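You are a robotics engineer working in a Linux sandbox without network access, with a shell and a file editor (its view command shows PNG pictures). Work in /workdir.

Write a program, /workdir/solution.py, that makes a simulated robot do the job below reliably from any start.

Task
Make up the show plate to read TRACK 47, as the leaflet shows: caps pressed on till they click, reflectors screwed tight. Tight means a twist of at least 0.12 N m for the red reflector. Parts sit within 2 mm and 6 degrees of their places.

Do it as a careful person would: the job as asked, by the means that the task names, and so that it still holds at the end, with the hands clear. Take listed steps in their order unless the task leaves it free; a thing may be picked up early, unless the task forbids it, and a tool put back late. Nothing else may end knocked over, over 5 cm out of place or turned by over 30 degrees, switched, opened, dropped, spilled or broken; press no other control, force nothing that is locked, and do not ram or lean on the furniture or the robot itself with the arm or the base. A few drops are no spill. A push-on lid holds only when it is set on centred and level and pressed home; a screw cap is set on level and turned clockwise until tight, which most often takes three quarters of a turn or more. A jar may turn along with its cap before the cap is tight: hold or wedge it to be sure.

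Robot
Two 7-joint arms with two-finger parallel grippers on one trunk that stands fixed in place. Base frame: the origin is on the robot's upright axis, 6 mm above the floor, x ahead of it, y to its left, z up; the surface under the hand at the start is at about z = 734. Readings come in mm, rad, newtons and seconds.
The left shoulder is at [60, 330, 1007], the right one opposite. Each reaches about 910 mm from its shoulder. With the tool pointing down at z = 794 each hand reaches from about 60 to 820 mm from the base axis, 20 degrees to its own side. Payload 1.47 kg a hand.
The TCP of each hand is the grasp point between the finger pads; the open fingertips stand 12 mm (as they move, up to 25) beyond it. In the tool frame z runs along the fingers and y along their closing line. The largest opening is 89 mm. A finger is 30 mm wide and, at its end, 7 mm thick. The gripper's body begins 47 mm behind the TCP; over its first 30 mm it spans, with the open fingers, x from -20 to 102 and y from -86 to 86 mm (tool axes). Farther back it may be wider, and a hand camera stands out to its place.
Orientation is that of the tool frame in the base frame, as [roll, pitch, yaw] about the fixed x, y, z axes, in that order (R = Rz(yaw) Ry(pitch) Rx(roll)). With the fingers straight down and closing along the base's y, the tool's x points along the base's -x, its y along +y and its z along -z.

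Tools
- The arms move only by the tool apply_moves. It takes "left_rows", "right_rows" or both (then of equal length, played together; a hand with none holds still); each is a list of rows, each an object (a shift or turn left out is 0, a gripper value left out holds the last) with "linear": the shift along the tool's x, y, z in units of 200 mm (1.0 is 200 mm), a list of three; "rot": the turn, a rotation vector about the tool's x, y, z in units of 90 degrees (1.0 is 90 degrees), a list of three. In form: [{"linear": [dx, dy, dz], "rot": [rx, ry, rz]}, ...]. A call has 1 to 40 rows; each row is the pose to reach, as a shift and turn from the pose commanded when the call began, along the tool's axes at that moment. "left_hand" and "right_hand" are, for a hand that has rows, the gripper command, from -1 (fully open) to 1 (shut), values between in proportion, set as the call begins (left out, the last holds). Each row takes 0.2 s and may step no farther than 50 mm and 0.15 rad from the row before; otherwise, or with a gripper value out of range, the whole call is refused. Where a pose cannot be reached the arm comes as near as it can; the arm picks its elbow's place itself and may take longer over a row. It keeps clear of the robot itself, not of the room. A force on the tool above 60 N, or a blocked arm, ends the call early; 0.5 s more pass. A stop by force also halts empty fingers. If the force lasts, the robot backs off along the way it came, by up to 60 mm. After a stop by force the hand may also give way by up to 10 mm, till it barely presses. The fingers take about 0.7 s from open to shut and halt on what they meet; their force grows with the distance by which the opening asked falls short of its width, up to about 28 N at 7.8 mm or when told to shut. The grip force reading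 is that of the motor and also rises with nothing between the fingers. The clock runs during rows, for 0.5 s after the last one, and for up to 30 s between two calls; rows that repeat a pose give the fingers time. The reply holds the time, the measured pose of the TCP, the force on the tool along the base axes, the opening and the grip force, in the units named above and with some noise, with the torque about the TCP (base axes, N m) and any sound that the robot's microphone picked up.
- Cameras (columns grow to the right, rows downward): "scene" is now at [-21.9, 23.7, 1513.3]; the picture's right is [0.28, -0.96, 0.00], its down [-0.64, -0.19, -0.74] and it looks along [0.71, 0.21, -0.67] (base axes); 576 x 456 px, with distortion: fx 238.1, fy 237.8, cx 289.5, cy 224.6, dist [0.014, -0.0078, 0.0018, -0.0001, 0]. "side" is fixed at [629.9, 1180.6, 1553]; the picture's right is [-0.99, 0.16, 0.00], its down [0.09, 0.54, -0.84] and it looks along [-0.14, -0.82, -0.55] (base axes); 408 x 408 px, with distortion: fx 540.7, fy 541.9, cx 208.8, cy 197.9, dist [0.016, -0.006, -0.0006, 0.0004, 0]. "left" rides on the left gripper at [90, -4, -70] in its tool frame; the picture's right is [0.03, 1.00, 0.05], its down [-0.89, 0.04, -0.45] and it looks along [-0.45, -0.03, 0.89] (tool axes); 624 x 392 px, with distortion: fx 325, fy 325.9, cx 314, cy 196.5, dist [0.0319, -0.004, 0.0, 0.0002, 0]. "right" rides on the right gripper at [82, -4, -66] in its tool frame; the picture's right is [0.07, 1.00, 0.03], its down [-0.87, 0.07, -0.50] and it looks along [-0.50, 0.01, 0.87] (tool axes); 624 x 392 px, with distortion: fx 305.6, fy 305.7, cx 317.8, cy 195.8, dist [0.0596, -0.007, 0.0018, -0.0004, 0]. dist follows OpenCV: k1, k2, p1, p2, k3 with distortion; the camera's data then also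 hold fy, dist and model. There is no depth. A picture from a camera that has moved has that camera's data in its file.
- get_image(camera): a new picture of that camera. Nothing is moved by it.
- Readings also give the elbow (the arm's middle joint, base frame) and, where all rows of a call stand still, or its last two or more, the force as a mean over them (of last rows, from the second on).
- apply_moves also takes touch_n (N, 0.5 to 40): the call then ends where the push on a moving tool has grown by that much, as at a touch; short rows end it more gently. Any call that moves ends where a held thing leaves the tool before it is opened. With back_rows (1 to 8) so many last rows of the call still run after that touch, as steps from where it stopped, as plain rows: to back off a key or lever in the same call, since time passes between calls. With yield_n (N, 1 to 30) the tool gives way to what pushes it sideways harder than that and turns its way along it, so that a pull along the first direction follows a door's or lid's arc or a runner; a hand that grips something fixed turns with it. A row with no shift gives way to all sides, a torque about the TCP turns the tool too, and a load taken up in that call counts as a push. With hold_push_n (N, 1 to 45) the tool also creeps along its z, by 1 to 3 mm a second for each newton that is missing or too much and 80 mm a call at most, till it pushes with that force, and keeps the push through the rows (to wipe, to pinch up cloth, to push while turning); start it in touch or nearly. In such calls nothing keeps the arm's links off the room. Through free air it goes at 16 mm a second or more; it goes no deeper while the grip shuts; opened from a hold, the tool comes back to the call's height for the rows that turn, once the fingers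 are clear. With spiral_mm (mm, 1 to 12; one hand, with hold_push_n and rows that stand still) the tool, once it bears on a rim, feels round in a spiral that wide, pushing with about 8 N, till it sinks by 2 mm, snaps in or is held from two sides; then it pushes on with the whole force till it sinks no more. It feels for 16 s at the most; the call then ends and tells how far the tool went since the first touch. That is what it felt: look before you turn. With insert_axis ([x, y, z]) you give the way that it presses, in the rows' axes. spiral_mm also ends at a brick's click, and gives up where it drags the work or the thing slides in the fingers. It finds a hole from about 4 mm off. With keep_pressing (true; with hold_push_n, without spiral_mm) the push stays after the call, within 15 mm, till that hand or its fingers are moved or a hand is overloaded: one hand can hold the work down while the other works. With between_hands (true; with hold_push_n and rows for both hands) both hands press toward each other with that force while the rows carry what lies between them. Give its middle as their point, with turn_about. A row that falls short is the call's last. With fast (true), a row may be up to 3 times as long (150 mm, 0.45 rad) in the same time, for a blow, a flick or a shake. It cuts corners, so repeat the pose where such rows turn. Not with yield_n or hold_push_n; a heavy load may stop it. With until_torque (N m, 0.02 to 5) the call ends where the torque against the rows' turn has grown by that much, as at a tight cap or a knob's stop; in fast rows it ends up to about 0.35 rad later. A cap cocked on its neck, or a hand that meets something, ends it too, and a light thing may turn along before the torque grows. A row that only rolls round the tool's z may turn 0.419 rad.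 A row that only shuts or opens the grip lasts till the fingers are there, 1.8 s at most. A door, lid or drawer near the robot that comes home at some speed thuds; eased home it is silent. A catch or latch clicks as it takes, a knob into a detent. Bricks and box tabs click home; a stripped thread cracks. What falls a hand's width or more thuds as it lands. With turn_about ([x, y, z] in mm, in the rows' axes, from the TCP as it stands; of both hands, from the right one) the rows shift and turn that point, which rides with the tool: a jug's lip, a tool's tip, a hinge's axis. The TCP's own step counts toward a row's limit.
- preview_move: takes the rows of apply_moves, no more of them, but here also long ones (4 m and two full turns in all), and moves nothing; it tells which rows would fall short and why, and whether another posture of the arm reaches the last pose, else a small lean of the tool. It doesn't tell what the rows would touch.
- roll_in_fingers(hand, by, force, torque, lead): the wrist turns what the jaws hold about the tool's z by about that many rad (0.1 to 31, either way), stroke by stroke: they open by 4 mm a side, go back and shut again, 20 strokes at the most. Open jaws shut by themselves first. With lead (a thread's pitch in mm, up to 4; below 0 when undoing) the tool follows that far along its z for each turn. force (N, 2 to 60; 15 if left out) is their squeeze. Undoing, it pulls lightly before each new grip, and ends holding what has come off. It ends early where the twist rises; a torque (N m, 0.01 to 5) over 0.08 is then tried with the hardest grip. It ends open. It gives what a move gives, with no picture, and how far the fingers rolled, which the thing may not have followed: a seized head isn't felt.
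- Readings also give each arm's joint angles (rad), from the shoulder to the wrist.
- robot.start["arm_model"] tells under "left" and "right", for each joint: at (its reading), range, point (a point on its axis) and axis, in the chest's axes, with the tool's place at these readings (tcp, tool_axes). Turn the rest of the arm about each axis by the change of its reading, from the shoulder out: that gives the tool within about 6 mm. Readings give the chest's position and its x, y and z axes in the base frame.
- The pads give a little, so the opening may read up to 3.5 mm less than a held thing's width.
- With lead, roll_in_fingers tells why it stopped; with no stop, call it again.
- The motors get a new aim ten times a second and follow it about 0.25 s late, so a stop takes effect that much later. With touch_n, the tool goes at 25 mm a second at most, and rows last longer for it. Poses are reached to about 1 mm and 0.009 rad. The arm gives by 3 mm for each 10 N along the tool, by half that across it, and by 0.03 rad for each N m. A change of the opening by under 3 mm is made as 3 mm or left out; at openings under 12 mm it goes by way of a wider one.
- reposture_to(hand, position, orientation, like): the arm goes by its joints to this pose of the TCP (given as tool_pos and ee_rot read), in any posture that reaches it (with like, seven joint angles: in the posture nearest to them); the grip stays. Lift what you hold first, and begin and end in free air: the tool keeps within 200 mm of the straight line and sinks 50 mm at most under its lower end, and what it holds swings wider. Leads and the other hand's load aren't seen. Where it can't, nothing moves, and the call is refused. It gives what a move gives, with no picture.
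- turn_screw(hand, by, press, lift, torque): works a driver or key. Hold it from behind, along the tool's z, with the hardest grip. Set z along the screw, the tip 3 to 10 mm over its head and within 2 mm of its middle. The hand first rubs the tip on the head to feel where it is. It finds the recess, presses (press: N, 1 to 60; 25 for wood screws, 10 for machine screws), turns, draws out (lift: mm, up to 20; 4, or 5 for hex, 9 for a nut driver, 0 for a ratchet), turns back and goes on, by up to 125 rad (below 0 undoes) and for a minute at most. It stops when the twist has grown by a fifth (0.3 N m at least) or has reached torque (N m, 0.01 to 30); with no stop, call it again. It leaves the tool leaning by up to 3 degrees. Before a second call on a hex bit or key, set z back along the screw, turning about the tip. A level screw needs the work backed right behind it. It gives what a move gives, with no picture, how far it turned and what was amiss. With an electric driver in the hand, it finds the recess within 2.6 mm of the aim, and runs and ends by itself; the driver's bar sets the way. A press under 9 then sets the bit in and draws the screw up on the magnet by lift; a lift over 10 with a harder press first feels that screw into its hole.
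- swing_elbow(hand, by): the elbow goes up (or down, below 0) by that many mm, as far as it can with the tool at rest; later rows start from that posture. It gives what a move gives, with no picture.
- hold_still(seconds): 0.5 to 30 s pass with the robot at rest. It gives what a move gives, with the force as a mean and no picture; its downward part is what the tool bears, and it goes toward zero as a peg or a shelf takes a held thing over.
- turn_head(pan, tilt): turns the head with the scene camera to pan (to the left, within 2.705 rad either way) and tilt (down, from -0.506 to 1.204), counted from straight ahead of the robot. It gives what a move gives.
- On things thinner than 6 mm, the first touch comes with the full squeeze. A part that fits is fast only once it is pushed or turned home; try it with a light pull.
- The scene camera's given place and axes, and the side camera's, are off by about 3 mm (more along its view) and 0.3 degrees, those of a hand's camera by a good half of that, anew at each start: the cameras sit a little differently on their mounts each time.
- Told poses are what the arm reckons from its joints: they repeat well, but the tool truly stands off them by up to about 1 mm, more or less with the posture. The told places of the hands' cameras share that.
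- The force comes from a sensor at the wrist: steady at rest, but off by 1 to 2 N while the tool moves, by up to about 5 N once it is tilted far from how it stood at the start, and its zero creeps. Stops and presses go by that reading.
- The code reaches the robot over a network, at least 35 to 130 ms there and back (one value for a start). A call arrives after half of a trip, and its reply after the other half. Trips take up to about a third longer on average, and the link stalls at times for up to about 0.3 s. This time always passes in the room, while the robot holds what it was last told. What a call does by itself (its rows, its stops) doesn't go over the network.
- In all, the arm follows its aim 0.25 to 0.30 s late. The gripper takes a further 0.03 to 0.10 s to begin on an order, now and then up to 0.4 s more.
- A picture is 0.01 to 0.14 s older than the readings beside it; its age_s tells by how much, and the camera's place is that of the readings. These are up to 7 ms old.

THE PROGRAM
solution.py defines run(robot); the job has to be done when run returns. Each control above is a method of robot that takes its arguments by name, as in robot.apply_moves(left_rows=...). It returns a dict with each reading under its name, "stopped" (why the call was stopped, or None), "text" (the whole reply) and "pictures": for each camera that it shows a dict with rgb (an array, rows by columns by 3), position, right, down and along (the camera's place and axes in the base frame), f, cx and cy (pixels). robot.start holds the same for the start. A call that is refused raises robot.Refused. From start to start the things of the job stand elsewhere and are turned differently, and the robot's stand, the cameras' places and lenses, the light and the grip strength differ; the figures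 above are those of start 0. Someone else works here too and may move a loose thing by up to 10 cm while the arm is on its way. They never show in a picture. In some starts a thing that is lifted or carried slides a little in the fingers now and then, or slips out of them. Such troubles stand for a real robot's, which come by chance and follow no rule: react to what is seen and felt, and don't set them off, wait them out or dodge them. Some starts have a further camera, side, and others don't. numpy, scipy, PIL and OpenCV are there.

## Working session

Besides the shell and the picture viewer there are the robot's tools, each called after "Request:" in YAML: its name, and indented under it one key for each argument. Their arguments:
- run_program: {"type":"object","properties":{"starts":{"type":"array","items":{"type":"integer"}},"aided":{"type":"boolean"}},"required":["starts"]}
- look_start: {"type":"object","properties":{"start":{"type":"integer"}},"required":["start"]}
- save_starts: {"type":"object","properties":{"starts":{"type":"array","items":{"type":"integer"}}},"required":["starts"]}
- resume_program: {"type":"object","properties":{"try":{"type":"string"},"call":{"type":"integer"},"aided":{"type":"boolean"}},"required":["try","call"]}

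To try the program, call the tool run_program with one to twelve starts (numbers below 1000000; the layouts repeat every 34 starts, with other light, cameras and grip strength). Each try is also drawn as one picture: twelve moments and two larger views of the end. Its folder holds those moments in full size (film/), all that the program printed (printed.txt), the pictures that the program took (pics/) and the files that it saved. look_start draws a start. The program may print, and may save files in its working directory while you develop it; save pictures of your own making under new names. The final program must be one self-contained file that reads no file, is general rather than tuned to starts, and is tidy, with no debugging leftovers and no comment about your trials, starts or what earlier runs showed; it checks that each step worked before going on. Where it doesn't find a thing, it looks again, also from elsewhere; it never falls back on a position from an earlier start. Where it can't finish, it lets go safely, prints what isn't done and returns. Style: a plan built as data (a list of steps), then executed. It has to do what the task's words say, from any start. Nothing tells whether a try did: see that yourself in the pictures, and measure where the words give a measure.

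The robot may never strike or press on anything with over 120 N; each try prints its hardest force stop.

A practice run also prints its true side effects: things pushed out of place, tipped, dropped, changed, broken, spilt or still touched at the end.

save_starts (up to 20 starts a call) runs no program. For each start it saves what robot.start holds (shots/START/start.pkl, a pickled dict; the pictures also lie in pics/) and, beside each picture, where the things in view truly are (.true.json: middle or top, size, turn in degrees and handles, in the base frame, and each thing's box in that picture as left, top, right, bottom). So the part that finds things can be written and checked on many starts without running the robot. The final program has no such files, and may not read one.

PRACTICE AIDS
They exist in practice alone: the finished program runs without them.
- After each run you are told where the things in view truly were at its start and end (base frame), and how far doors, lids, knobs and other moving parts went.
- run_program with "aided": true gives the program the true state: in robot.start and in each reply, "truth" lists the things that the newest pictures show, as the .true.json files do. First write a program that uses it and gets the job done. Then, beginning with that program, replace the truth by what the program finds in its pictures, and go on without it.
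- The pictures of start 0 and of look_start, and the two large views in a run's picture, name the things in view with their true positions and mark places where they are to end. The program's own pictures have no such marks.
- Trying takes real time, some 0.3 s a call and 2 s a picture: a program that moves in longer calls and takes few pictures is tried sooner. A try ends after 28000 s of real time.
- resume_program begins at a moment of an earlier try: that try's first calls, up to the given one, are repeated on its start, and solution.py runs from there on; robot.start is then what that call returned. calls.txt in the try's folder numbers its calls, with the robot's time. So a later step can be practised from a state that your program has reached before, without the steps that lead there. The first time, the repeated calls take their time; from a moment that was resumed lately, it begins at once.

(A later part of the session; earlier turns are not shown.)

```bash
cd /workdir && cat src/40_search* src/50_arm*
```

```text
# ---------------------------------------------------------------- finding things

def level_grid(frame, half, pitch):
    """Points of the frame's x-y plane, as a picture with x to the right and y upward."""
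    xs, ys = (np.arange(-round(h / pitch), round(h / pitch) + 1) * pitch for h in half)
    x, y = np.meshgrid(xs, ys[::-1])
    return carry(frame, np.stack([x, y, 0 * x], -1))


def disc(radius):
    return cv2.getStructuringElement(cv2.MORPH_ELLIPSE, (2 * radius + 1,) * 2)


def depth_in(mask):
    return cv2.distanceTransform(np.uint8(mask), cv2.DIST_L2, 5).clip(0, 999)


def bare_table(view, table):
    """The mask of the wide, even area under the camera: the table where nothing is on it."""
    shade = np.log(view.rgb + 25)
    detail = cv2.GaussianBlur(shade, (0, 0), 0.9) - cv2.GaussianBlur(shade, (0, 0), 4)
    slope = np.sqrt(sum(cv2.Sobel(detail, cv2.CV_32F, *order) ** 2 for order in ((1, 0), (0, 1))).mean(2)) / 8
    grain = np.median(slope)
    _, pieces = cv2.connectedComponents(np.uint8(slope > max(0.004, 2.3 * grain)))
    lines = np.isin(pieces, pieces[slope > max(0.012, 4.5 * grain)])
    even = cv2.erode(np.uint8(~lines) & view.open, disc(2))
    _, areas = cv2.connectedComponents(even, connectivity=4)
    under = view.read(np.float32(areas), level_grid(flat((*view.eye[:2], table)), (130, 130), 5), cv2.INTER_NEAREST)
    counts = np.bincount(under.astype(int).ravel(), minlength=2)
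    counts[0] = 0
    return cv2.dilate(np.uint8(np.isin(areas, np.nonzero(counts > 0.3 * counts.max())[0])), disc(5)) & view.open


def agreement(views, points):
    """How alike the views are, up to 1, where a grid of points appears in them."""
    seen = np.array([view.shows(points) for view in views])
    count = seen.sum(0)
    values = np.array([view.read(view.detail, points) for view in views]) * seen * (count > 1)
    power = (values ** 2).sum(0)
    return np.sum((values.sum(0) ** 2 - power) / np.maximum(count - 1, 1)) / (power.sum() + 1e-4 * count.size)


def slope_behind(views, foot, half):
    """The frame of a printed face that rises behind the foot's x axis; else None."""
    views = [view for view in views if view.shows(carry(foot, [(0, 30, 50)]))[0]][:6]
    if len(views) < 2:
        return None
    faces = [foot @ pose((0, back, 0), spin((rise * DEG, 0, 0))) @ pose((0, 70, 0))
             for rise in range(35, 86, 5) for back in range(-10, 21, 5)]
    merits = [agreement(views, level_grid(face, (min(half, 180), 60), 4)) for face in faces]
    return faces[np.argmax(merits)] if max(merits) > max(0.65, np.median(merits) + 0.35) else None


def dark_oblongs(views, height):
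    """The level poses where something dark has the plate's outline, the likeliest first."""
    middle = np.mean([view.eye for view in views], axis=0)
    grid = level_grid(flat((*middle[:2], height)), (480, 480), 3)
    picture = np.float32(sum(view.read(view.shade, grid) * view.shows(grid) for view in views)
                         / np.maximum(sum(view.shows(grid) for view in views), 1))
    merits = []
    for degrees in range(0, 180, 3):
        turn = cv2.getRotationMatrix2D((160, 160), -degrees, 1)
        turned = cv2.warpAffine(picture, turn, picture.shape)
        sides, ends = cv2.blur(turned, (15, 3)), cv2.blur(turned, (3, 15))
        steps = [np.roll(sides, (outer * way, along), (0, 1)) - np.roll(sides, (11 * way, along), (0, 1))
                 for way in (1, -1) for along in (-34, 0, 34) for outer in (16, 19)]
        steps += [np.roll(ends, outer * way, 1) - np.roll(ends, 41 * way, 1) for way in (1, -1) for outer in (48, 53)]
        merit = np.mean(1 - np.exp(-3 * np.array(steps)), axis=0)
        merits.append(cv2.warpAffine(merit, turn, picture.shape, flags=cv2.WARP_INVERSE_MAP))
    merit, yaws = np.max(merits, axis=0), np.argmax(merits, axis=0) * 3 * DEG - math.pi
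    for _ in range(5):
        column, row = cv2.minMaxLoc(merit)[3]
        cv2.circle(merit, (column, row), 25, 0, -1)
        yield flat(grid[row, column], yaws[row, column])


def find_plate(views, height):
    """The plate's fit in a set of views, given the table's height to about 25 mm; else None."""
    for guess in dark_oblongs(views, height + LEDGE):
        face = max((shifted(guess, UP * rise) for rise in range(-28, 29, 2)),
                   key=lambda frame: agreement(views, level_grid(frame, (175, 70), 2)))
        found = fit(views, PLATE, shifted(face, -UP * LEDGE), 0.985, (6, 6, 3), (0, 0, 0.05),
                    (10, 7, 5, 3, 2, 1.5), stretch=0.03)
        if found.share > 0.25:
            return found
    return None


def blobs(mask, long_side, short_side):
    """The middle (column, row) and direction of each blob whose sides lie in the given ranges."""
    for outline in cv2.findContours(np.uint8(mask), cv2.RETR_LIST, cv2.CHAIN_APPROX_SIMPLE)[0]:
        middle, sides, degrees = cv2.minAreaRect(outline)
        if (cv2.contourArea(outline, True) < 0 and long_side[0] < max(sides) + 1 < long_side[1]
                and short_side[0] < min(sides) + 1 < short_side[1]):
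            yield middle, -(degrees + 90 * (sides[1] > sides[0])) * DEG


GLYPHS = {sign: np.float32(np.clip(stroke_distance(sign, level_grid(np.eye(4), (11, 19), 1)[..., :2])
                                   - STROKE, -1, 1)) for sign in FONT}


def read_glyph(picture, middle):
    """The sign near a place of a level picture: its likeness, name, middle and direction."""
    turns = [cv2.getRotationMatrix2D(middle, -degrees, 1) + [[0, 0, 17 - middle[0]], [0, 0, 25 - middle[1]]]
             for degrees in range(0, 360, 5)]
    strip = np.vstack([cv2.warpAffine(picture, turn, (35, 51)) for turn in turns])
    best = (0, None, None, None)
    for sign, glyph in GLYPHS.items():
        likeness = cv2.matchTemplate(strip, glyph, cv2.TM_CCOEFF_NORMED)
        likeness[np.arange(len(likeness)) % 51 > 12] = 0
        _, top, _, (column, row) = cv2.minMaxLoc(likeness)
        if top > best[0]:
            back = cv2.invertAffineTransform(turns[row // 51])
            best = top, sign, back @ (column + 11, row % 51 + 19, 1), row // 51 * 5 * DEG
    return best


def lumps(shade, low, high):
    """The middles (column, row) of the dark lumps whose radius lies in the given range."""
    dark = cv2.morphologyEx(shade, cv2.MORPH_BLACKHAT, np.ones((3 * high, 3 * high), np.uint8)) > 0.38
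    depth = cv2.GaussianBlur(depth_in(dark), (0, 0), 1)
    rows, columns = np.nonzero((depth == cv2.dilate(depth, disc(high))) & (depth > low) & (depth < high))
    return zip(columns, rows)


Hint = namedtuple("Hint", "shape view sight yaw merit")


def hints(view, table, scale, known=()):
    """The lines of sight, past the known boxes, on which something looks like a part."""
    grid = level_grid(flat((*view.eye[:2], table + 10 * scale)), (360, 360), scale)
    bare = view.read(bare_table(view, table), grid, cv2.INTER_NEAREST) > 0
    if not bare.any():
        return []
    colours = np.log(view.read(view.rgb, grid) + 15)
    colours -= np.median(colours[bare], axis=0)
    for blank in (~view.shows(grid), *(hidden(box, view.eye, 2 * grid - view.eye) for box in known)):
        colours[blank] = 0
    shade, (red, green, blue) = colours.mean(2), cv2.split(colours)
    found = []
    for at, _ in blobs(cv2.morphologyEx(shade, cv2.MORPH_BLACKHAT, disc(5)) > 0.4, (24, 46), (5, 30)):
        likeness, sign, at, yaw = read_glyph(np.exp(shade), at)
        if likeness > 0.72:
            found.append((TILES[sign], at, yaw, likeness))
    for least in (0.2, 0.42):
        found += [(RAIL, at, yaw, 1) for at, yaw in blobs(blue - red > least, (185, 240), (9, 42))]
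    found += [(REFLECTOR, at, 0, 1) for at, _ in blobs(red - green > 0.5, (17, 29), (6, 29))]
    found += [(REFLECTOR, at, 0, 1) for at in lumps(green, 6, 15)]
    found += [(CAP, at, 0, 1) for at in lumps(blue, 4, 9)]
    return [Hint(shape, view, grid[0, 0] + scale * np.array([at[0], -at[1], 0]) - view.eye, yaw, merit)
            for shape, at, yaw, merit in found]


def guess_from(hint, floor, scale, tilt=0.0, turn=0.0):
    """The pose of a part that lies on the line of sight, on something at the floor's height."""
    lie = tipped(hint.shape, scale, tilt)
    marked = 0.92 if hint.shape.kind in ("tile", "reflector") and not tilt else 0.5
    height = floor + carry(lie, UP * marked * hint.shape.height * scale)[2]
    place = hint.view.eye + hint.sight * (height - hint.view.eye[2]) / hint.sight[2]
    return flat((*place[:2], floor), hint.yaw + turn) @ lie


def covers_middle(shape, frame, other):
    return bool(np.all(np.abs((inverse(frame) @ other)[:2, 3]) < np.add(shape.half, 3)))


def find_parts(views, table, scale):
    """The shapes and poses of the parts that lie upright on the table, where the views agree."""
    sightings, parts = [], []
    for hint in (hint for view in views for hint in hints(view, table, scale)):
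        grain = hint.view.lens[0, 0] / norm(hint.sight)
        found = fit_level([hint.view], hint.shape, guess_from(hint, table, scale), scale, 2, 0.1, 0.06,
                          (max(2.5, 2.5 * grain), 2, 1.5))
        if found.share > (0.5 if hint.shape.period else 0.8):
            sightings.append((hint.merit * found.share * grain, hint.shape, found.pose))
    for _, shape, frame in sorted(sightings, key=lambda sighting: -sighting[0]):
        if not any(covers_middle(*part, frame) for part in parts):
            nearest = sorted((view for view in views if view.shows([frame[:3, 3]])[0]),
                             key=lambda view: norm(view.eye - frame[:3, 3]))[:5]
            shares = [fit_level([view], shape, frame, scale, 2, 0.5, 0.03, (6, 3, 2, 1.5)).share for view in nearest]
            if shares and np.percentile(shares, 75) > (0.5 if shape.period else 0.75):
                parts.append((shape, frame))
    return parts


def evidence(found):
    return (found.share - 0.4) * found.count


def settle(views, hint, table, scale, covers):
    """The fit of a hinted part that may lie on any of its faces, or on other things."""
    shape, radii, fits = hint.shape, (7, 5, 3, 2, 1.5), []
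    for tilt in LIES[shape.kind]:
        for turn in [0] if shape.period or tilt % 180 == 0 else range(0, 360, 30):
            guesses = [guess_from(hint, table + rise, scale, tilt * DEG, turn * DEG) for rise in (0, 9, 18, 27)]
            likelihood = 0.85 if tilt else 1.0
            fits.append((likelihood, fit_level(views, shape, guesses[0], scale, 3, 0.8, 0.3, radii, covers)))
            for guess in guesses:
                propped = fit(views, shape, guess, scale, 4, 0.3, (9, *radii), covers)
                raised = (middle_of(shape, propped.pose, scale) - middle_of(shape, guesses[0], scale))[2]
                if abs(raised) > 1.8 or abs(tilt_of(propped.pose) / DEG - tilt) > 5:
                    fits.append((0.8 * likelihood, propped))
    found = max(fits, key=lambda entry: entry[0] * evidence(entry[1]))[1]
    if shape.period:
        return found
    level = flat(found.pose[:3, 3], math.atan2(found.pose[0, 2], -found.pose[1, 2]))
    return found._replace(pose=level @ pose(axes=spin((tilt_of(found.pose), 0, 0))))
# ---------------------------------------------------------------- the arms

UPPER_ARM, UPPER_BEND = 297.7, 10.16 * DEG
FOREARM, FOREARM_BEND = 351.2, 12.75 * DEG
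WRIST_ASIDE, WRIST_BEHIND = 76.0, 247.0
WIDEST = 88.8
BEARING = 1.7
TABLE_NEAR = 740.0


class Trouble(Exception):
    """Something didn't go as planned."""


def tool_axes(yaw, pitch=0.0, roll=0.0):
    """Fingers down and the camera looking towards yaw; pitch swings the fingertips that way."""
    return spin(UP * yaw) @ spin((0, -pitch, 0)) @ spin((roll, 0, 0)) @ np.diag([-1.0, 1.0, -1.0])


def angles_of(tool):
    """The yaw, pitch and roll that give the tool's axes."""
    return Rotation.from_matrix(tool[:3, :3] @ tool_axes(0)).as_euler("ZYX") * (1, -1, 1)


def backed(tool, by):
    return tool @ pose((0, 0, -by))


def between(start, goal, pace, long_way=False):
    """Evenly spaced tool poses on the straight way, without the start."""
    shift, angles = goal[:3, 3] - start[:3, 3], angles_of(start)
    turn = wrap(angles_of(goal) - angles)
    if long_way:
        turn[0] -= math.copysign(2 * math.pi, turn[0])
    count = max(1, math.ceil(max(norm(shift) / pace, norm(turn) / 0.11)))
    return [pose(start[:3, 3] + shift * k / count, tool_axes(*angles + turn * k / count))
            for k in range(1, count + 1)]


class Arm:
    """One arm with its gripper and camera."""

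    def __init__(self, robot, side):
        self.robot, self.side = robot, side
        self.sign = 1 if side == "right" else -1
        self.reply = robot.start
        self.aim, self.adrift, self.held, self.sounds = self.tool, True, None, ""
        self.model = {name: np.array(robot.start["arm_model"][side][name], float)
                      for name in ("at", "range", "axis", "point", "tcp")}
        self.chest = pose(robot.start["chest position"])
        self.shoulder = carry(self.chest, self.model["point"][0])
        self.home = pose((500, -self.sign * 300, TABLE_NEAR + 270), tool_axes(-self.sign * 90 * DEG))
        self.camera_offset = np.zeros(6)
        picture = robot.start["pictures"].get(side) or robot.get_image(camera=side)["pictures"][side]
        self.mount = inverse(self.tool) @ View(picture, np.eye(4), WIDEST, self.camera_offset).told

    def reading(self, name):
        return np.array(self.reply[f"{self.side}_{name}"], float)

    @property
    def tool(self):
        return pose(self.reading("tool_pos"), Rotation.from_euler("xyz", self.reading("ee_rot")).as_matrix())

    @property
    def opening(self):
        return float(self.reading("grip_width"))

    @property
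    def joints(self):
        return self.reading("joint angles")

    @property
    def force(self):
        return self.reading("force")

    @property
    def clicked(self):
        return "snap" in self.sounds or "click" in self.sounds

    @property
    def parked(self):
        return norm(self.aim[:3, 3] - self.home[:3, 3]) < 10

    def call(self, control, aim, **arguments):
        """Uses a control that is to bring the tool to the aim; tells whether it got there."""
        self.reply = getattr(self.robot, control)(**arguments)
        self.sounds += str(self.reply.get("heard", ""))
        arrived = False
        if "row's line" in self.reply["text"]:
            self.aim = min(between(self.aim, aim, 0.1), key=lambda tool: norm(tool - self.tool))
        elif (aim is None or self.reply["stopped"] or apart(aim, self.tool) > 8 + 0.3 * norm(self.force)
              or any(words in self.reply["text"] for words in ("out of reach", "the measured one"))):
            self.aim = self.tool
        else:
            self.aim, arrived = aim, True
        self.adrift = not arrived or (self.adrift and control != "reposture_to")
        if self.held and (self.opening < self.held - 2.2 or "left the tool" in self.reply["text"]):
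            self.held = None
            raise Trouble(f"the part slipped from the {self.side} hand")
        return arrived

    def look(self):
        picture = self.robot.get_image(camera=self.side)["pictures"][self.side]
        return View(picture, self.mount, self.opening, self.camera_offset)

    def bearing(self, place):
        return math.atan2(place[1] - self.shoulder[1], place[0] - self.shoulder[0])

    def joints_for(self, tool, slack=False):
        """The joint angles for a tool pose with the elbow upright, or None if out of reach.

        Goals are planned without slack, so that they can still be corrected.
        """
        stretch, last_joint = (645, 2.95) if slack else (639, 2.8)
        along = tool[:3, 2]
        hub = tool[:3, 3] - WRIST_BEHIND * along - self.shoulder
        forearm = np.array([hub[0], hub[1], 0.0])
        for _ in range(3):
            aside = forearm - along * (forearm @ along)
            aside /= norm(aside) + 1e-9
            wrist = hub - WRIST_ASIDE * aside
            span, out = norm(wrist), norm(wrist[:2])
            if not 170 < span < stretch:
                return None
            upper = math.atan2(out, wrist[2]) - math.acos(
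                (UPPER_ARM ** 2 + span ** 2 - FOREARM ** 2) / (2 * UPPER_ARM * span))
            lower = FOREARM_BEND + math.atan2(out - UPPER_ARM * math.sin(upper),
                                              wrist[2] - UPPER_ARM * math.cos(upper))
            ahead = np.array([wrist[0], wrist[1], 0.0]) / out
            forearm = ahead * math.sin(lower) + UP * math.cos(lower)
        under = ahead * math.cos(lower) - UP * math.sin(lower)
        twist = math.atan2(along[1] * ahead[0] - along[0] * ahead[1], along @ under)
        bend = math.acos(np.clip(forearm @ along, -1, 1))
        last = math.atan2(-aside @ tool[:3, 1], aside @ tool[:3, 0])
        if abs(last) > last_joint or abs(twist) > 1.3 or bend < 0.2:
            return None
        return np.array([self.sign * math.atan2(wrist[1], wrist[0]), upper - UPPER_BEND, 0.0,
                         lower - upper + UPPER_BEND, self.sign * twist, bend, self.sign * last])

    def kinematics(self, joints):
        """The Jacobian (in m and rad) and the elbow's place at the joint angles."""
        frame, axes, points = self.chest, [], []
        for turn, axis, point in zip(joints - self.model["at"], self.model["axis"], self.model["point"]):
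            axes.append(frame[:3, :3] @ axis)
            points.append(carry(frame, point))
            frame = frame @ pose(point, spin(axis * turn)) @ pose(-point)
        return np.c_[np.cross(axes, carry(frame, self.model["tcp"]) - points) / 1000, axes].T, points[3]

    def postures(self, tool):
        """Joint angles for a tool pose with the elbow about upright, from the innermost outward."""
        upright = self.joints_for(tool, slack=True)
        if upright is None:
            return []
        swing = np.linalg.svd(self.kinematics(upright)[0])[2][-1]
        return sorted((upright + swing * amount for amount in (-0.5, -0.25, 0, 0.25, 0.5)),
                      key=lambda joints: -self.sign * self.kinematics(joints)[1][1])

    def tidy_rows(self, joints, poses):
        """How many of the poses the arm can follow before its elbow strays outward or far inward."""
        for count, (start, end) in enumerate(zip([self.aim] + poses, poses)):
            step = np.r_[(end - start)[:3, 3] / 1000, spin_of(end[:3, :3] @ start[:3, :3].T)]
            joints = joints + np.linalg.pinv(self.kinematics(joints)[0]) @ step
            bound = min(self.sign * self.shoulder[1], self.sign * (0.7 * self.shoulder[1] + 0.3 * end[1, 3]))
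            if (self.sign * self.kinematics(joints)[1][1] < bound - 12 or abs(joints[2]) > 0.7
                    or abs(joints[6]) > self.model["range"][6, 1] - 0.03):
                return count
        return len(poses)

    def reposture(self, goal, ahead=()):
        """Goes to a pose in free air by the joints, into the best posture for the poses ahead."""
        postures = self.postures(goal)
        if postures:
            with contextlib.suppress(self.robot.Refused):
                self.call("reposture_to", goal, hand=self.side, position=goal[:3, 3].tolist(),
                          orientation=Rotation.from_matrix(goal[:3, :3]).as_euler("xyz").tolist(),
                          like=max(postures, key=lambda joints: self.tidy_rows(joints, list(ahead))).tolist())

    def follow(self, poses, opening=None, **options):
        """Plays the poses as rows; tells whether the tool got to the last one."""
        if opening is not None:
            options[f"{self.side}_hand"] = float(np.clip(1 - 2 * opening / WIDEST, -1, 1))
        for first in range(0, len(poses), 40):
            batch = poses[first:first + 40]
            options[f"{self.side}_rows"] = [
                {"linear": (step[:3, 3] / 200).tolist(), "rot": (spin_of(step[:3, :3]) / (90 * DEG)).tolist()}
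                for step in inverse(self.aim) @ np.array(batch)]
            if not self.call("apply_moves", batch[-1], **options):
                return False
        return True

    def cruise(self, poses, opening=None, **options):
        """Follows a long way in stretches; the elbow drifts on the way, so it is brought back in."""
        while poses:
            if self.adrift or self.tidy_rows(self.joints, poses[:4]) < len(poses[:4]):
                self.reposture(self.aim, poses)
            count = max(3, self.tidy_rows(self.joints, poses))
            if not self.follow(poses[:count], opening, **options):
                raise Trouble(f"the {self.side} hand was held up: {self.reply['stopped'] or 'out of reach'}")
            poses = poses[count:]

    def move(self, goal, pace=30.0, rest=1, **options):
        return self.follow(between(self.aim, goal, pace) + [goal] * rest, **options)

    def feel(self, goal, near, beyond):
        """Sinks to the goal, creeping from near above it, till it bears lightly on something.

        Tells how far above the goal that is.
        """
        idle = self.force[2]
        for depth, pace in [(-near, 5)] + [(beyond, 1)] * 4:
            if self.aim[2, 3] > goal[2, 3] - depth + 1:
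                if not self.move(shifted(goal, -UP * depth), pace, rest=int(pace == 1), touch_n=2.5):
                    self.move(shifted(self.aim, -UP * BEARING))
                    if self.force[2] - idle > 1.2:
                        break
        return self.tool[2, 3] - goal[2, 3]

    def ease(self):
        self.move(shifted(self.aim, UP * BEARING), rest=0)

    def set_fingers(self, opening):
        self.held = None
        self.follow([self.aim] * 3, opening)

    def grasp(self, width):
        self.set_fingers(width - 4)
        if abs(self.opening - width) > 2:
            raise Trouble(f"the {self.side} fingers shut to {self.opening:.0f} mm, not {width:.0f}")
        self.held = self.opening

    def press_till_click(self, limit):
        """Presses down ever harder, giving way sideways, and comes back; tells whether it clicked."""
        start, idle = self.aim, self.force
        for _ in range(30):
            load = self.force - idle
            if self.clicked or load[2] > limit or not self.move(shifted(self.aim, (*0.12 * load[:2], -2.5))):
                break
        self.move(start, 10)
        return self.clicked

    def twist(self, enough):
        """Turns the tool clockwise bit by bit; tells the greatest torque (N m) that it met."""
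        idle, most = self.reading("ft_torque")[2], 0.0
        for _ in range(20):
            self.move(self.aim @ flat((0, 0, 0), 0.015))
            most = max(most, self.reading("ft_torque")[2] - idle)
            if most > enough:
                break
        return most

    def screw(self, by, torque, lead):
        """Rolls what lies between the fingers and turns the wrist back; tells whether it met a stop."""
        start, wrist, self.held = self.aim, self.joints[6], None
        self.call("roll_in_fingers", None, hand=self.side, by=by, force=28, torque=torque, lead=lead)
        stopped = bool(self.reply["stopped"])
        self.move(self.aim @ flat((0, 0, 0), self.sign * (wrist - self.joints[6]) / 2), rest=0)
        self.move(pose(self.aim[:3, 3], start[:3, :3]))
        return stopped
```

```bash
cd /workdir && cat src/55_terrain* src/60_grips* src/70_bench*
```

```text
# ---------------------------------------------------------------- room for the hand

LEVELS = np.r_[0, 4, 9.7, 11, 16.5, 19, 21, 28:130:8, 130:221:15]
CELL = 3.0


def slab(x_low, x_high, y_low, y_high, z, pitch):
    """Discs (x, y, z, radius) that cover a rectangle and its mirror image in y."""
    xs, ys = (np.linspace(a, b, math.ceil((b - a) / pitch) + 1) for a, b in ((x_low, x_high), (y_low, y_high)))
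    return np.unique([(x, side * y, z, pitch / 2) for x in xs for y in ys for side in (1, -1)], axis=0)


@functools.cache
def hand_outline(opening):
    """Sections through the fingers, their linkage, the camera and the wrist, in the tool's frame."""
    half, tip = opening / 2, fingertip(opening)
    return np.vstack([slab(-15, 15, half, half + 7, tip, 4), slab(-15, 15, half, half + 14, tip - 14, 6),
                      slab(-16, 16, half, half + 28, -12, 10), slab(-22, 22, 0, half + 42, -40, 14),
                      slab(20, 98, 0, 19, -47, 14), slab(20, 110, 0, 19, -90, 14)]
                     + [slab(-45, 45, 0, 60, z, 30) for z in (-90, -150, -210, -270)])


def outline_of(shape, scale, frame=np.eye(4)):
    x, y = np.multiply(shape.half, scale)
    discs = np.vstack([slab(-x, x, 0, y, z, 6) for z in (0, shape.height * scale)])
    return np.c_[carry(frame, discs[:, :3]), discs[:, 3]]


class Terrain:
    """How high things may stand on the table: they end below every line of sight to bare table."""

    def __init__(self, views, table, shoulders):
        self.table = table
        self.grid = level_grid(flat((560, 0, table)), (540, 810), CELL)
        self.heights = np.full(self.grid.shape[:2], 999, np.float32)
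        for view in views:
            self.carve(view)
        bare = cv2.findNonZero(np.uint8(self.heights == 0))[:, 0]
        self.inland = depth_in(self.hull(bare)) * CELL
        before_table = self.hull(np.vstack([bare, self.cells(shoulders)])) & ~self.hull(bare)
        self.heights[cv2.dilate(cv2.erode(np.uint8(before_table), disc(2)), disc(8)) > 0] = 0
        self.furnish([])

    def cells(self, points):
        index = np.round((np.asarray(points)[..., :2] - self.grid[0, 0, :2]) / (CELL, -CELL))
        return np.int32(np.clip(index, 0, np.array(self.heights.shape[::-1]) - 1))

    def hull(self, cells):
        return cv2.fillConvexPoly(np.zeros(self.heights.shape, np.uint8), cv2.convexHull(cells), 1) > 0

    def carve(self, view):
        bare = bare_table(view, self.table)
        for level in (0, 19, 36, 52, 68, 92, 124, 160, 220):
            free = view.read(bare, self.grid + UP * level, cv2.INTER_NEAREST) > 0
            self.heights[free & (self.heights > level)] = level

    def carve_slopes(self, views):
        """Frees the air over printed cards, which lean back from a straight edge of the bare table."""
        outlines = cv2.findContours(np.uint8(self.heights == 0), cv2.RETR_EXTERNAL, cv2.CHAIN_APPROX_NONE)[0]
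        columns, rows = cv2.approxPolyDP(max(outlines, key=len), 3, True)[:, 0].T
        corners = self.grid[rows, columns]
        for start, end in zip(corners, np.roll(corners, 1, axis=0)):
            half = norm(end - start) / 2
            foot = flat((start + end) / 2, math.atan2(*(end - start)[1::-1]))
            slope = slope_behind(views, foot, half) if half > 70 else None
            if slope is not None:
                x, y, _ = np.moveaxis(carry(inverse(foot), self.grid), -1, 0)
                height = (slope[:3, 3] - self.grid) @ slope[:3, 2] / slope[2, 2] + 6
                behind = (x > self.edge_end(foot, -half)) & (x < self.edge_end(foot, half)) & (y > -10)
                self.heights[behind] = np.minimum(self.heights, np.maximum(height, 10))[behind]

    def edge_end(self, foot, x):
        """How far beyond x the edge of the bare table goes on along the foot's x axis."""
        while list(self.bare_at(carry(foot, [(x, -20, 0), (x, 20, 0)]))) == [True, False] and abs(x) < 400:
            x += math.copysign(CELL, x)
        return x + math.copysign(10, x)

    def at(self, chart, points):
        cells = self.cells(points)
        return chart[cells[..., 1], cells[..., 0]]

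    def bare_at(self, points):
        return self.at(self.heights, points) == 0

    def well_inside(self, points):
        """Whether the points keep well away from the table's edges."""
        return self.at(self.inland, points).min() > 50

    def footprint(self, box):
        corners = carry(box.frame, list(itertools.product(*zip(box.low, box.high))))
        return self.hull(self.cells(corners)), corners[:, 2].max() - self.table

    def level(self, box, height=0):
        """Takes a known thing's trace out of the map, or enters an unknown thing's height."""
        self.heights[self.footprint(box)[0]] = height

    def furnish(self, boxes):
        """Sets the known things that are in the way, besides all that is unknown."""
        heights = self.heights.copy()
        for mask, top in map(self.footprint, boxes):
            heights[mask] = np.maximum(heights[mask], top)
        self.room = CELL * np.array([np.where(free, depth_in(free), 1 - depth_in(~free))
                                     for free in (heights <= level + 0.5 for level in LEVELS)])

    def clearance(self, tools, outline):
        """The least level distance from the outline, at any of the tool poses, to what is as high."""
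        points = np.array([carry(tool, outline[:, :3]) for tool in tools])
        level = np.searchsorted(LEVELS[1:], points[..., 2] - self.table - outline[:, 3] + 2)
        cells = self.cells(points)
        room = self.room[level, cells[..., 1], cells[..., 0]] - outline[:, 3]
        return float(np.where(points[..., 2] - self.table < 2 * outline[:, 3] - 7, -99, room).min())
# ---------------------------------------------------------------- grips

# hold: the tool's pose in the part's frame; width: the part's between the pads; gap: the opening
# before the fingers shut; cost: how awkward it is; lie: the part's pose over the place where it
# is let go.
Grip = namedtuple("Grip", "hold width gap cost lie")

GRIP_HEIGHT = {"tile": 4.5, "rail": 5.0, "cap": 4.0, "reflector": 8.5}
PITCHES, ROLLS = np.arange(-48, 49, 8) * DEG, np.array([0, -6, 6, -11, 11, -16, 16]) * DEG


def sole(tool, opening):
    """The height of the fingertips' lowest corner."""
    return carry(tool, [(x, side * (opening / 2 + 7), fingertip(opening))
                        for x in (-15, 15) for side in (1, -1)])[:, 2].min()


def make_grip(width, height, yaw, pitch=0.0, roll=0.0, at=(0, 0), slack=14):
    """A grip with the fingertips at a height over a point of the part's x-y plane."""
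    axes, gap = tool_axes(yaw, pitch, roll), width + slack
    corner = math.copysign(max(0.0, 15 - 5.3 / math.tan(2 * abs(pitch) + 1e-6)), pitch)
    hold = pose((*at, 0) - axes @ (corner, 0, fingertip(width) - 2), axes)
    return Grip(shifted(hold, UP * (height - min(sole(hold, width), sole(hold, gap)))), width, gap,
                6 * abs(pitch) + 30 * abs(roll) + 0.02 * norm(at), np.eye(4))


def seating_grips(shape, scale):
    """The upright grips with which a part can be put in its place, clear of pins and laid tiles."""
    height = GRIP_HEIGHT[shape.kind] * scale
    if shape.kind == "tile":
        middle = POCKETS[shape.name[-1]] * scale
        past_pin = middle - math.copysign(PIN_X * scale, middle)
        along = math.copysign(20, past_pin) - past_pin if abs(past_pin) < 20 else 3
        return [make_grip(TILE_BODY * scale, height, yaw, at=(along, 0)) for yaw in (0, math.pi)]
    yaws = (0, math.pi) if shape.period else np.arange(24) * 15 * DEG
    return [make_grip(2 * shape.half[1] * scale, height, yaw) for yaw in yaws]


def fetching_grips(shape, scale):
    """All grips, leaning ones too, that will do to move a part to a handier place."""
    if shape.kind == "tile":
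        ways = [(TILE_BODY, GRIP_HEIGHT["tile"], 0, (x, 0), 12) for x in (0, -4, 4, -9, 9)]
        ways += [(2 * shape.half[0], 1.2, 90 * DEG, (0, y), 7) for y in (0, -12, 12)]
    elif shape.kind == "rail":
        ways = [(2 * shape.half[1], 1.2, 0, (x, 0), 8) for x in (0, -45, 45, -88, 88)]
    else:
        ways = [(2 * shape.half[1], 1.2, yaw, (0, 0), 7) for yaw in np.arange(12) * 15 * DEG]
    return [make_grip(width * scale, height, yaw + flip, pitch, roll, np.multiply(at, scale), slack)
            for width, height, yaw, at, slack in ways for flip in (0, math.pi) for pitch in PITCHES for roll in ROLLS
            if height + abs(roll) * (width + 7) < shape.height - 2.5]


def righting_grips(shape, scale, tilt):
    """Grips that turn back a part tipped about its x, so that it falls upright or at least on its side."""
    if shape is RAIL:
        width, depth, yaw, offsets, rests = shape.height * scale, -1.5, 0, (0, -45, 45), (45,)
    else:
        width, depth, yaw = 2 * shape.half[0] * scale, 2.5, 90 * DEG
        offsets, rests = range(-12, 13, 3), (0, 10, 20, 30, 90, 100, 180)
    for flip, pitch, offset, rest in itertools.product((0, math.pi), PITCHES, offsets, rests):
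        axes = spin((-tilt, 0, 0)) @ tool_axes(yaw + flip, pitch)
        along, on_pad = (offset, 10 * np.sign(pitch)) if shape is RAIL else (0, offset)
        hold = pose((along, 0, shape.height * scale / 2) - axes @ (on_pad, 0, fingertip(width) - depth), axes)
        lie = tipped(shape, scale, rest * DEG)
        if sole(tipped(shape, scale, tilt) @ hold, width) > 0.7 and (lie @ hold)[2, 2] < -0.42:
            drop = max(0.0, 0.7 - sole(lie @ hold, width))
            yield Grip(hold, width, width + 12, 6 * abs(pitch) + drop + 0.25 * rest + 0.02 * abs(offset),
                       shifted(lie, UP * drop))
# ---------------------------------------------------------------- getting about the table

CARRY_HEIGHT = 42.0


class Thing:
    """A part of the kit, where it was last seen, and its seat on the plate once it is mounted."""

    def __init__(self, shape, frame):
        self.shape, self.pose, self.seat = shape, frame, None


class Bench:
    """The arms, what they know about the table, and how they move over it."""

    def __init__(self, robot):
        self.robot = robot
        self.arms = [Arm(robot, side) for side in ("left", "right")]
        self.plates, self.scale = {}, 1.0
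        self.things, self.hunches, self.terrain = [], [], None

    @property
    def plate(self):
        return self.plates[self.arms[0]]

    def furnish(self, without=None):
        """Tells the terrain about the plate and the parts."""
        def block(x, y, half_x, half_y, top):
            return Box(self.plate, self.scale * np.array([x - half_x, y - half_y, 0]),
                       self.scale * np.array([x + half_x, y + half_y, top]))

        self.terrain.furnish(
            [block(0, 0, *JIG_HALF, 3.4), block(0, 0, PLATE_HALF[0] + 7, PLATE_HALF[1] + 7, LEDGE)]
            + [block(x, y, 2.5, 2.5, PIN_TOP) for x in (-PIN_X, PIN_X) for y in (-PIN_Y, PIN_Y)]
            + [block(x, 0, 7, 7, STUD_TOP) for x in (-STUD_X, STUD_X)]
            + [box_of(thing.shape, thing.pose, self.scale) for thing in self.things if thing is not without])

    def route(self, arm, goal, outline):
        """Tool poses that lead to the goal within the arm's reach and clear of things; else None."""
        need = min(8, *(self.terrain.clearance([end], outline) - 3 for end in (arm.aim, goal)))
        pulls = ((0, 0), (70, 0), (0, 70), (70, 70), (170, 0), (0, 170), (170, 170))
        for pull, lift, long_way in itertools.product(pulls, (0, 40, 120), (False, True)):
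            first, last = (shifted(end, (-back, 0, lift)) for end, back in zip((arm.aim, goal), pull))
            poses = between(arm.aim, first, 25) + between(first, last, 25, long_way) + between(last, goal, 25)
            if (all(arm.joints_for(tool, slack=True) is not None for tool in poses[1:])
                    and self.terrain.clearance(poses, outline) >= need):
                return poses
        return None

    def travel(self, arm, goal, opening=None, load=None):
        """Takes the hand to the goal, by feel if the way is tight; load is the outline of what it holds."""
        outline = np.vstack([hand_outline(width) for width in (arm.opening, opening) if width is not None]
                            + ([] if load is None else [load]))
        poses = self.route(arm, goal, outline)
        if poses is None:
            raise Trouble(f"the {arm.side} hand finds no free way")
        arm.cruise(poses, opening, **({"touch_n": 10} if self.terrain.clearance(poses, outline) < 0 else {}))

    def widen_home(self, arm):
        """Swings the arm's resting place outward, as far as there is ample room."""
        for degrees in range(45, 0, -5):
            about_shoulder = flat(arm.shoulder, -arm.sign * degrees * DEG) @ pose(-arm.shoulder)
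            if self.terrain.clearance([about_shoulder @ arm.home], hand_outline(WIDEST)) > 120:
                arm.home = about_shoulder @ arm.home
                return

    def park(self, arm):
        if not arm.parked:
            self.furnish()
            self.travel(arm, arm.home)

    def give_way_to(self, arm):
        for other in self.arms:
            if other is not arm:
                self.park(other)

    def viewpoint(self, arm, place, height, turn):
        """A free tool pose at the height from which the camera has the place in view; else None."""
        bearing = arm.bearing(place)
        axes, inward = tool_axes(bearing + math.pi + turn), spin(UP * bearing) @ (-1, 0, 0)
        tool = pose(place + UP * height - axes[:, 0] * (arm.mount[0, 3] - 0.3 * (height + 70)), axes)
        for pull in range(0, 260, 15):
            goal = shifted(tool, inward * pull)
            if arm.joints_for(goal) is not None and self.terrain.clearance([goal], hand_outline(WIDEST)) > 12:
                return goal
        return None

    def views_of(self, place, height):
        """Pictures of a place from several sides, and the arm that took them."""
        arm = min(self.arms, key=lambda arm: norm(place[:2] - arm.shoulder[:2]) + 150 * arm.parked)
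        self.give_way_to(arm)
        self.furnish()
        views = []
        for turn in (1.55, 0, -1.55):
            goal = self.viewpoint(arm, np.array([*place[:2], self.terrain.table]), height, arm.sign * turn)
            if goal is not None:
                with contextlib.suppress(Trouble):
                    self.travel(arm, goal)
                    views.append(arm.look())
        return arm, views

    def overview(self, arm, turn):
        """Pictures of the arm's half of the table, from well above all that stands on it."""
        views = []
        for x, out, yaw, pitch in ((480, 240, 25, 0), (470, 70, 90, -17), (660, 70, 90, -17), (650, 120, 5, 0),
                                   (690, 300, 25, -5), (690, 300, 90, -5), (470, 190, 160, 0), (500, 300, 90, 0)):
            goal = pose((x, -arm.sign * out, arm.home[2, 3]), tool_axes(-arm.sign * (yaw + turn) * DEG, pitch * DEG))
            arm.cruise(between(arm.aim, goal, 40))
            views.append(arm.look())
        return views

    def grounded(self, tool, opening):
        return shifted(tool, UP * (self.terrain.table - sole(tool, opening)))

    def touch_table(self, arm, goal):
        """Lowers the fingertips to what lies under the goal; tells its height."""
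        arm.feel(self.grounded(goal, arm.opening), 5, 8)
        return sole(arm.tool, arm.opening)

    def calibrate(self, arm, views):
        """Measures the plate and the camera's seat in the arm's own reckoning; adds to its views."""
        self.give_way_to(arm)
        for turn, height in ((2.3, 150), (1.55, 70), (0.5, 150), (-0.4, 70), (-1.55, 70), (-2.3, 150)):
            goal = self.viewpoint(arm, self.plate[:3, 3], height, arm.sign * turn)
            if goal is not None:
                self.travel(arm, goal)
                views.append(arm.look())
        places = [carry(self.plate, (x, y, CARRY_HEIGHT + 25)) for y in range(-80, -260, -20) for x in (0, -40, 40)]
        goals = [pose(place, tool_axes(-arm.sign * 90 * DEG)) for place in places]
        goal = max(goals, key=lambda tool: min(15, self.terrain.clearance(
            [shifted(tool, -UP * CARRY_HEIGHT)], hand_outline(20))))
        self.travel(arm, goal, 20)
        table = self.touch_table(arm, goal)
        arm.move(goal)
        guess = shifted(self.plate, UP * (table - self.plate[2, 3]))
        found = max((fit(views, PLATE, guess @ flat((0, 0, 0), turn), self.scale, (5, 5, 0), (0.002, 0.002, 0.02),
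                         (9, 7, 5, 3, 2, 1.5, 1.5), stretch=0.02, calibrate=True) for turn in (0, math.pi)),
                    key=lambda result: result.share)
        if found.share < 0.35:
            raise Trouble(f"the {arm.side} camera can't make out the plate")
        self.plates[arm], arm.camera_offset = found.pose, found.offset
        for view in views:
            view.correct(found.offset)
        return found.scale

    def map_table(self, views):
        self.terrain = Terrain(views, self.plate[2, 3], [arm.shoulder for arm in self.arms])
        self.terrain.level(box_of(PLATE, self.plate, self.scale, 8))
        for thing in self.things:
            self.terrain.level(box_of(thing.shape, thing.pose, self.scale, 12))
        self.furnish()

    def survey(self):
        """Finds the plate, the parts and the free room between them."""
        for arm in self.arms:
            arm.reposture(arm.home)
        views = {arm: [] for arm in self.arms}
        for turn in (0, 40):
            for arm in self.arms:
                views[arm] += self.overview(arm, turn)
            found = find_plate(sum(views.values(), []), TABLE_NEAR)
            if found:
                break
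        else:
            raise Trouble("the back plate is nowhere to be seen")
        self.plates, self.scale = dict.fromkeys(self.arms, found.pose), found.scale
        self.map_table(sum(views.values(), []))
        for arm in self.arms:
            self.widen_home(arm)
        self.scale = float(np.mean([self.calibrate(arm, views[arm]) for arm in self.arms[::-1]]))
        views = sum(views.values(), [])
        self.things = [Thing(shape, frame) for shape, frame in find_parts(views, self.plate[2, 3], self.scale)]
        self.map_table(views)
        self.terrain.carve_slopes(views)

    def loose(self, shape):
        return [thing for thing in self.things if thing.shape is shape and not thing.seat]

    def missing(self, shape):
        return sum(thing.shape is shape for thing in self.things) < shape.count

    def covers(self, without=None, margin=0.0):
        return [box_of(thing.shape, thing.pose, self.scale, margin) for thing in self.things
                if thing.seat and thing is not without]

    def plate_in(self, views, arm, covers=()):
        """The plate's pose as the views show it; it has a little play in its jig."""
        return fit(views, PLATE, self.plates[arm], self.scale, (0.7, 0.7, 0.4), (0, 0, 0.003), (4, 3, 2, 1.5),
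                   [*covers, *self.covers(margin=1)]).pose

    def forget(self, thing, *near):
        """Notes that a thing has to be found anew, near the given poses or where it was last seen."""
        self.things.remove(thing)
        self.hunches = [frame[:3, 3] for frame in near if apart(frame, thing.pose) > 50] + [thing.pose[:3, 3]]

    def note(self, shape, frame):
        self.things.append(Thing(shape, frame))
        if not self.terrain.bare_at(frame[:3, 3]):
            self.terrain.level(box_of(shape, frame, self.scale, 10))

    def is_new(self, shape, frame):
        """Whether a part at the frame would be on or near the bare table, and none of the known ones."""
        place = middle_of(shape, frame, self.scale)
        return (lowest_of(shape, frame, self.scale) > self.terrain.table - 6
                and self.terrain.bare_at(level_grid(flat(place), (25, 25), 5)).any()
                and all(norm(middle_of(thing.shape, thing.pose, self.scale) - place) > 9 for thing in self.things))

    def look_about(self, place, shape):
        """Notes the upright parts around a place, and missing ones of a shape however they lie."""
        arm, views = self.views_of(place, 150)
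        table = self.plates[arm][2, 3]
        for other, frame in find_parts(views, table, self.scale):
            if other is not shape and not covers_middle(PLATE, self.plate, frame):
                self.things = [thing for thing in self.things if not covers_middle(other, frame, thing.pose)]
                self.note(other, frame)
        known = [box_of(shape, thing.pose, self.scale, 1.5) for thing in self.things if thing.shape is shape]
        fits = [settle(views, hint, table, self.scale, self.covers()) for view in views
                for hint in hints(view, table, self.scale, known) if hint.shape is shape]
        for found in sorted(fits, key=evidence, reverse=True):
            frame = self.plate @ inverse(self.plates[arm]) @ found.pose
            if (self.missing(shape) and evidence(found) > 30 and self.is_new(shape, frame)
                    and sum(view.shows([frame[:3, 3]])[0] for view in views) > 1):
                self.note(shape, frame)

    def seek(self, shape):
        """The loose parts of a shape; a missing one is looked for where it was lost, then all over."""
        hunches, self.hunches = self.hunches or [self.plate[:3, 3]], []
        places = carry(self.plate, list(itertools.product(range(-400, 401, 160), (-170, 0, 150), [0])))
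        for place in hunches + sorted(places, key=lambda place: norm(place - hunches[0])):
            if self.missing(shape):
                self.look_about(place, shape)
        if not self.loose(shape):
            raise Trouble(f"no {shape.name} is to be seen")
        return self.loose(shape)
```

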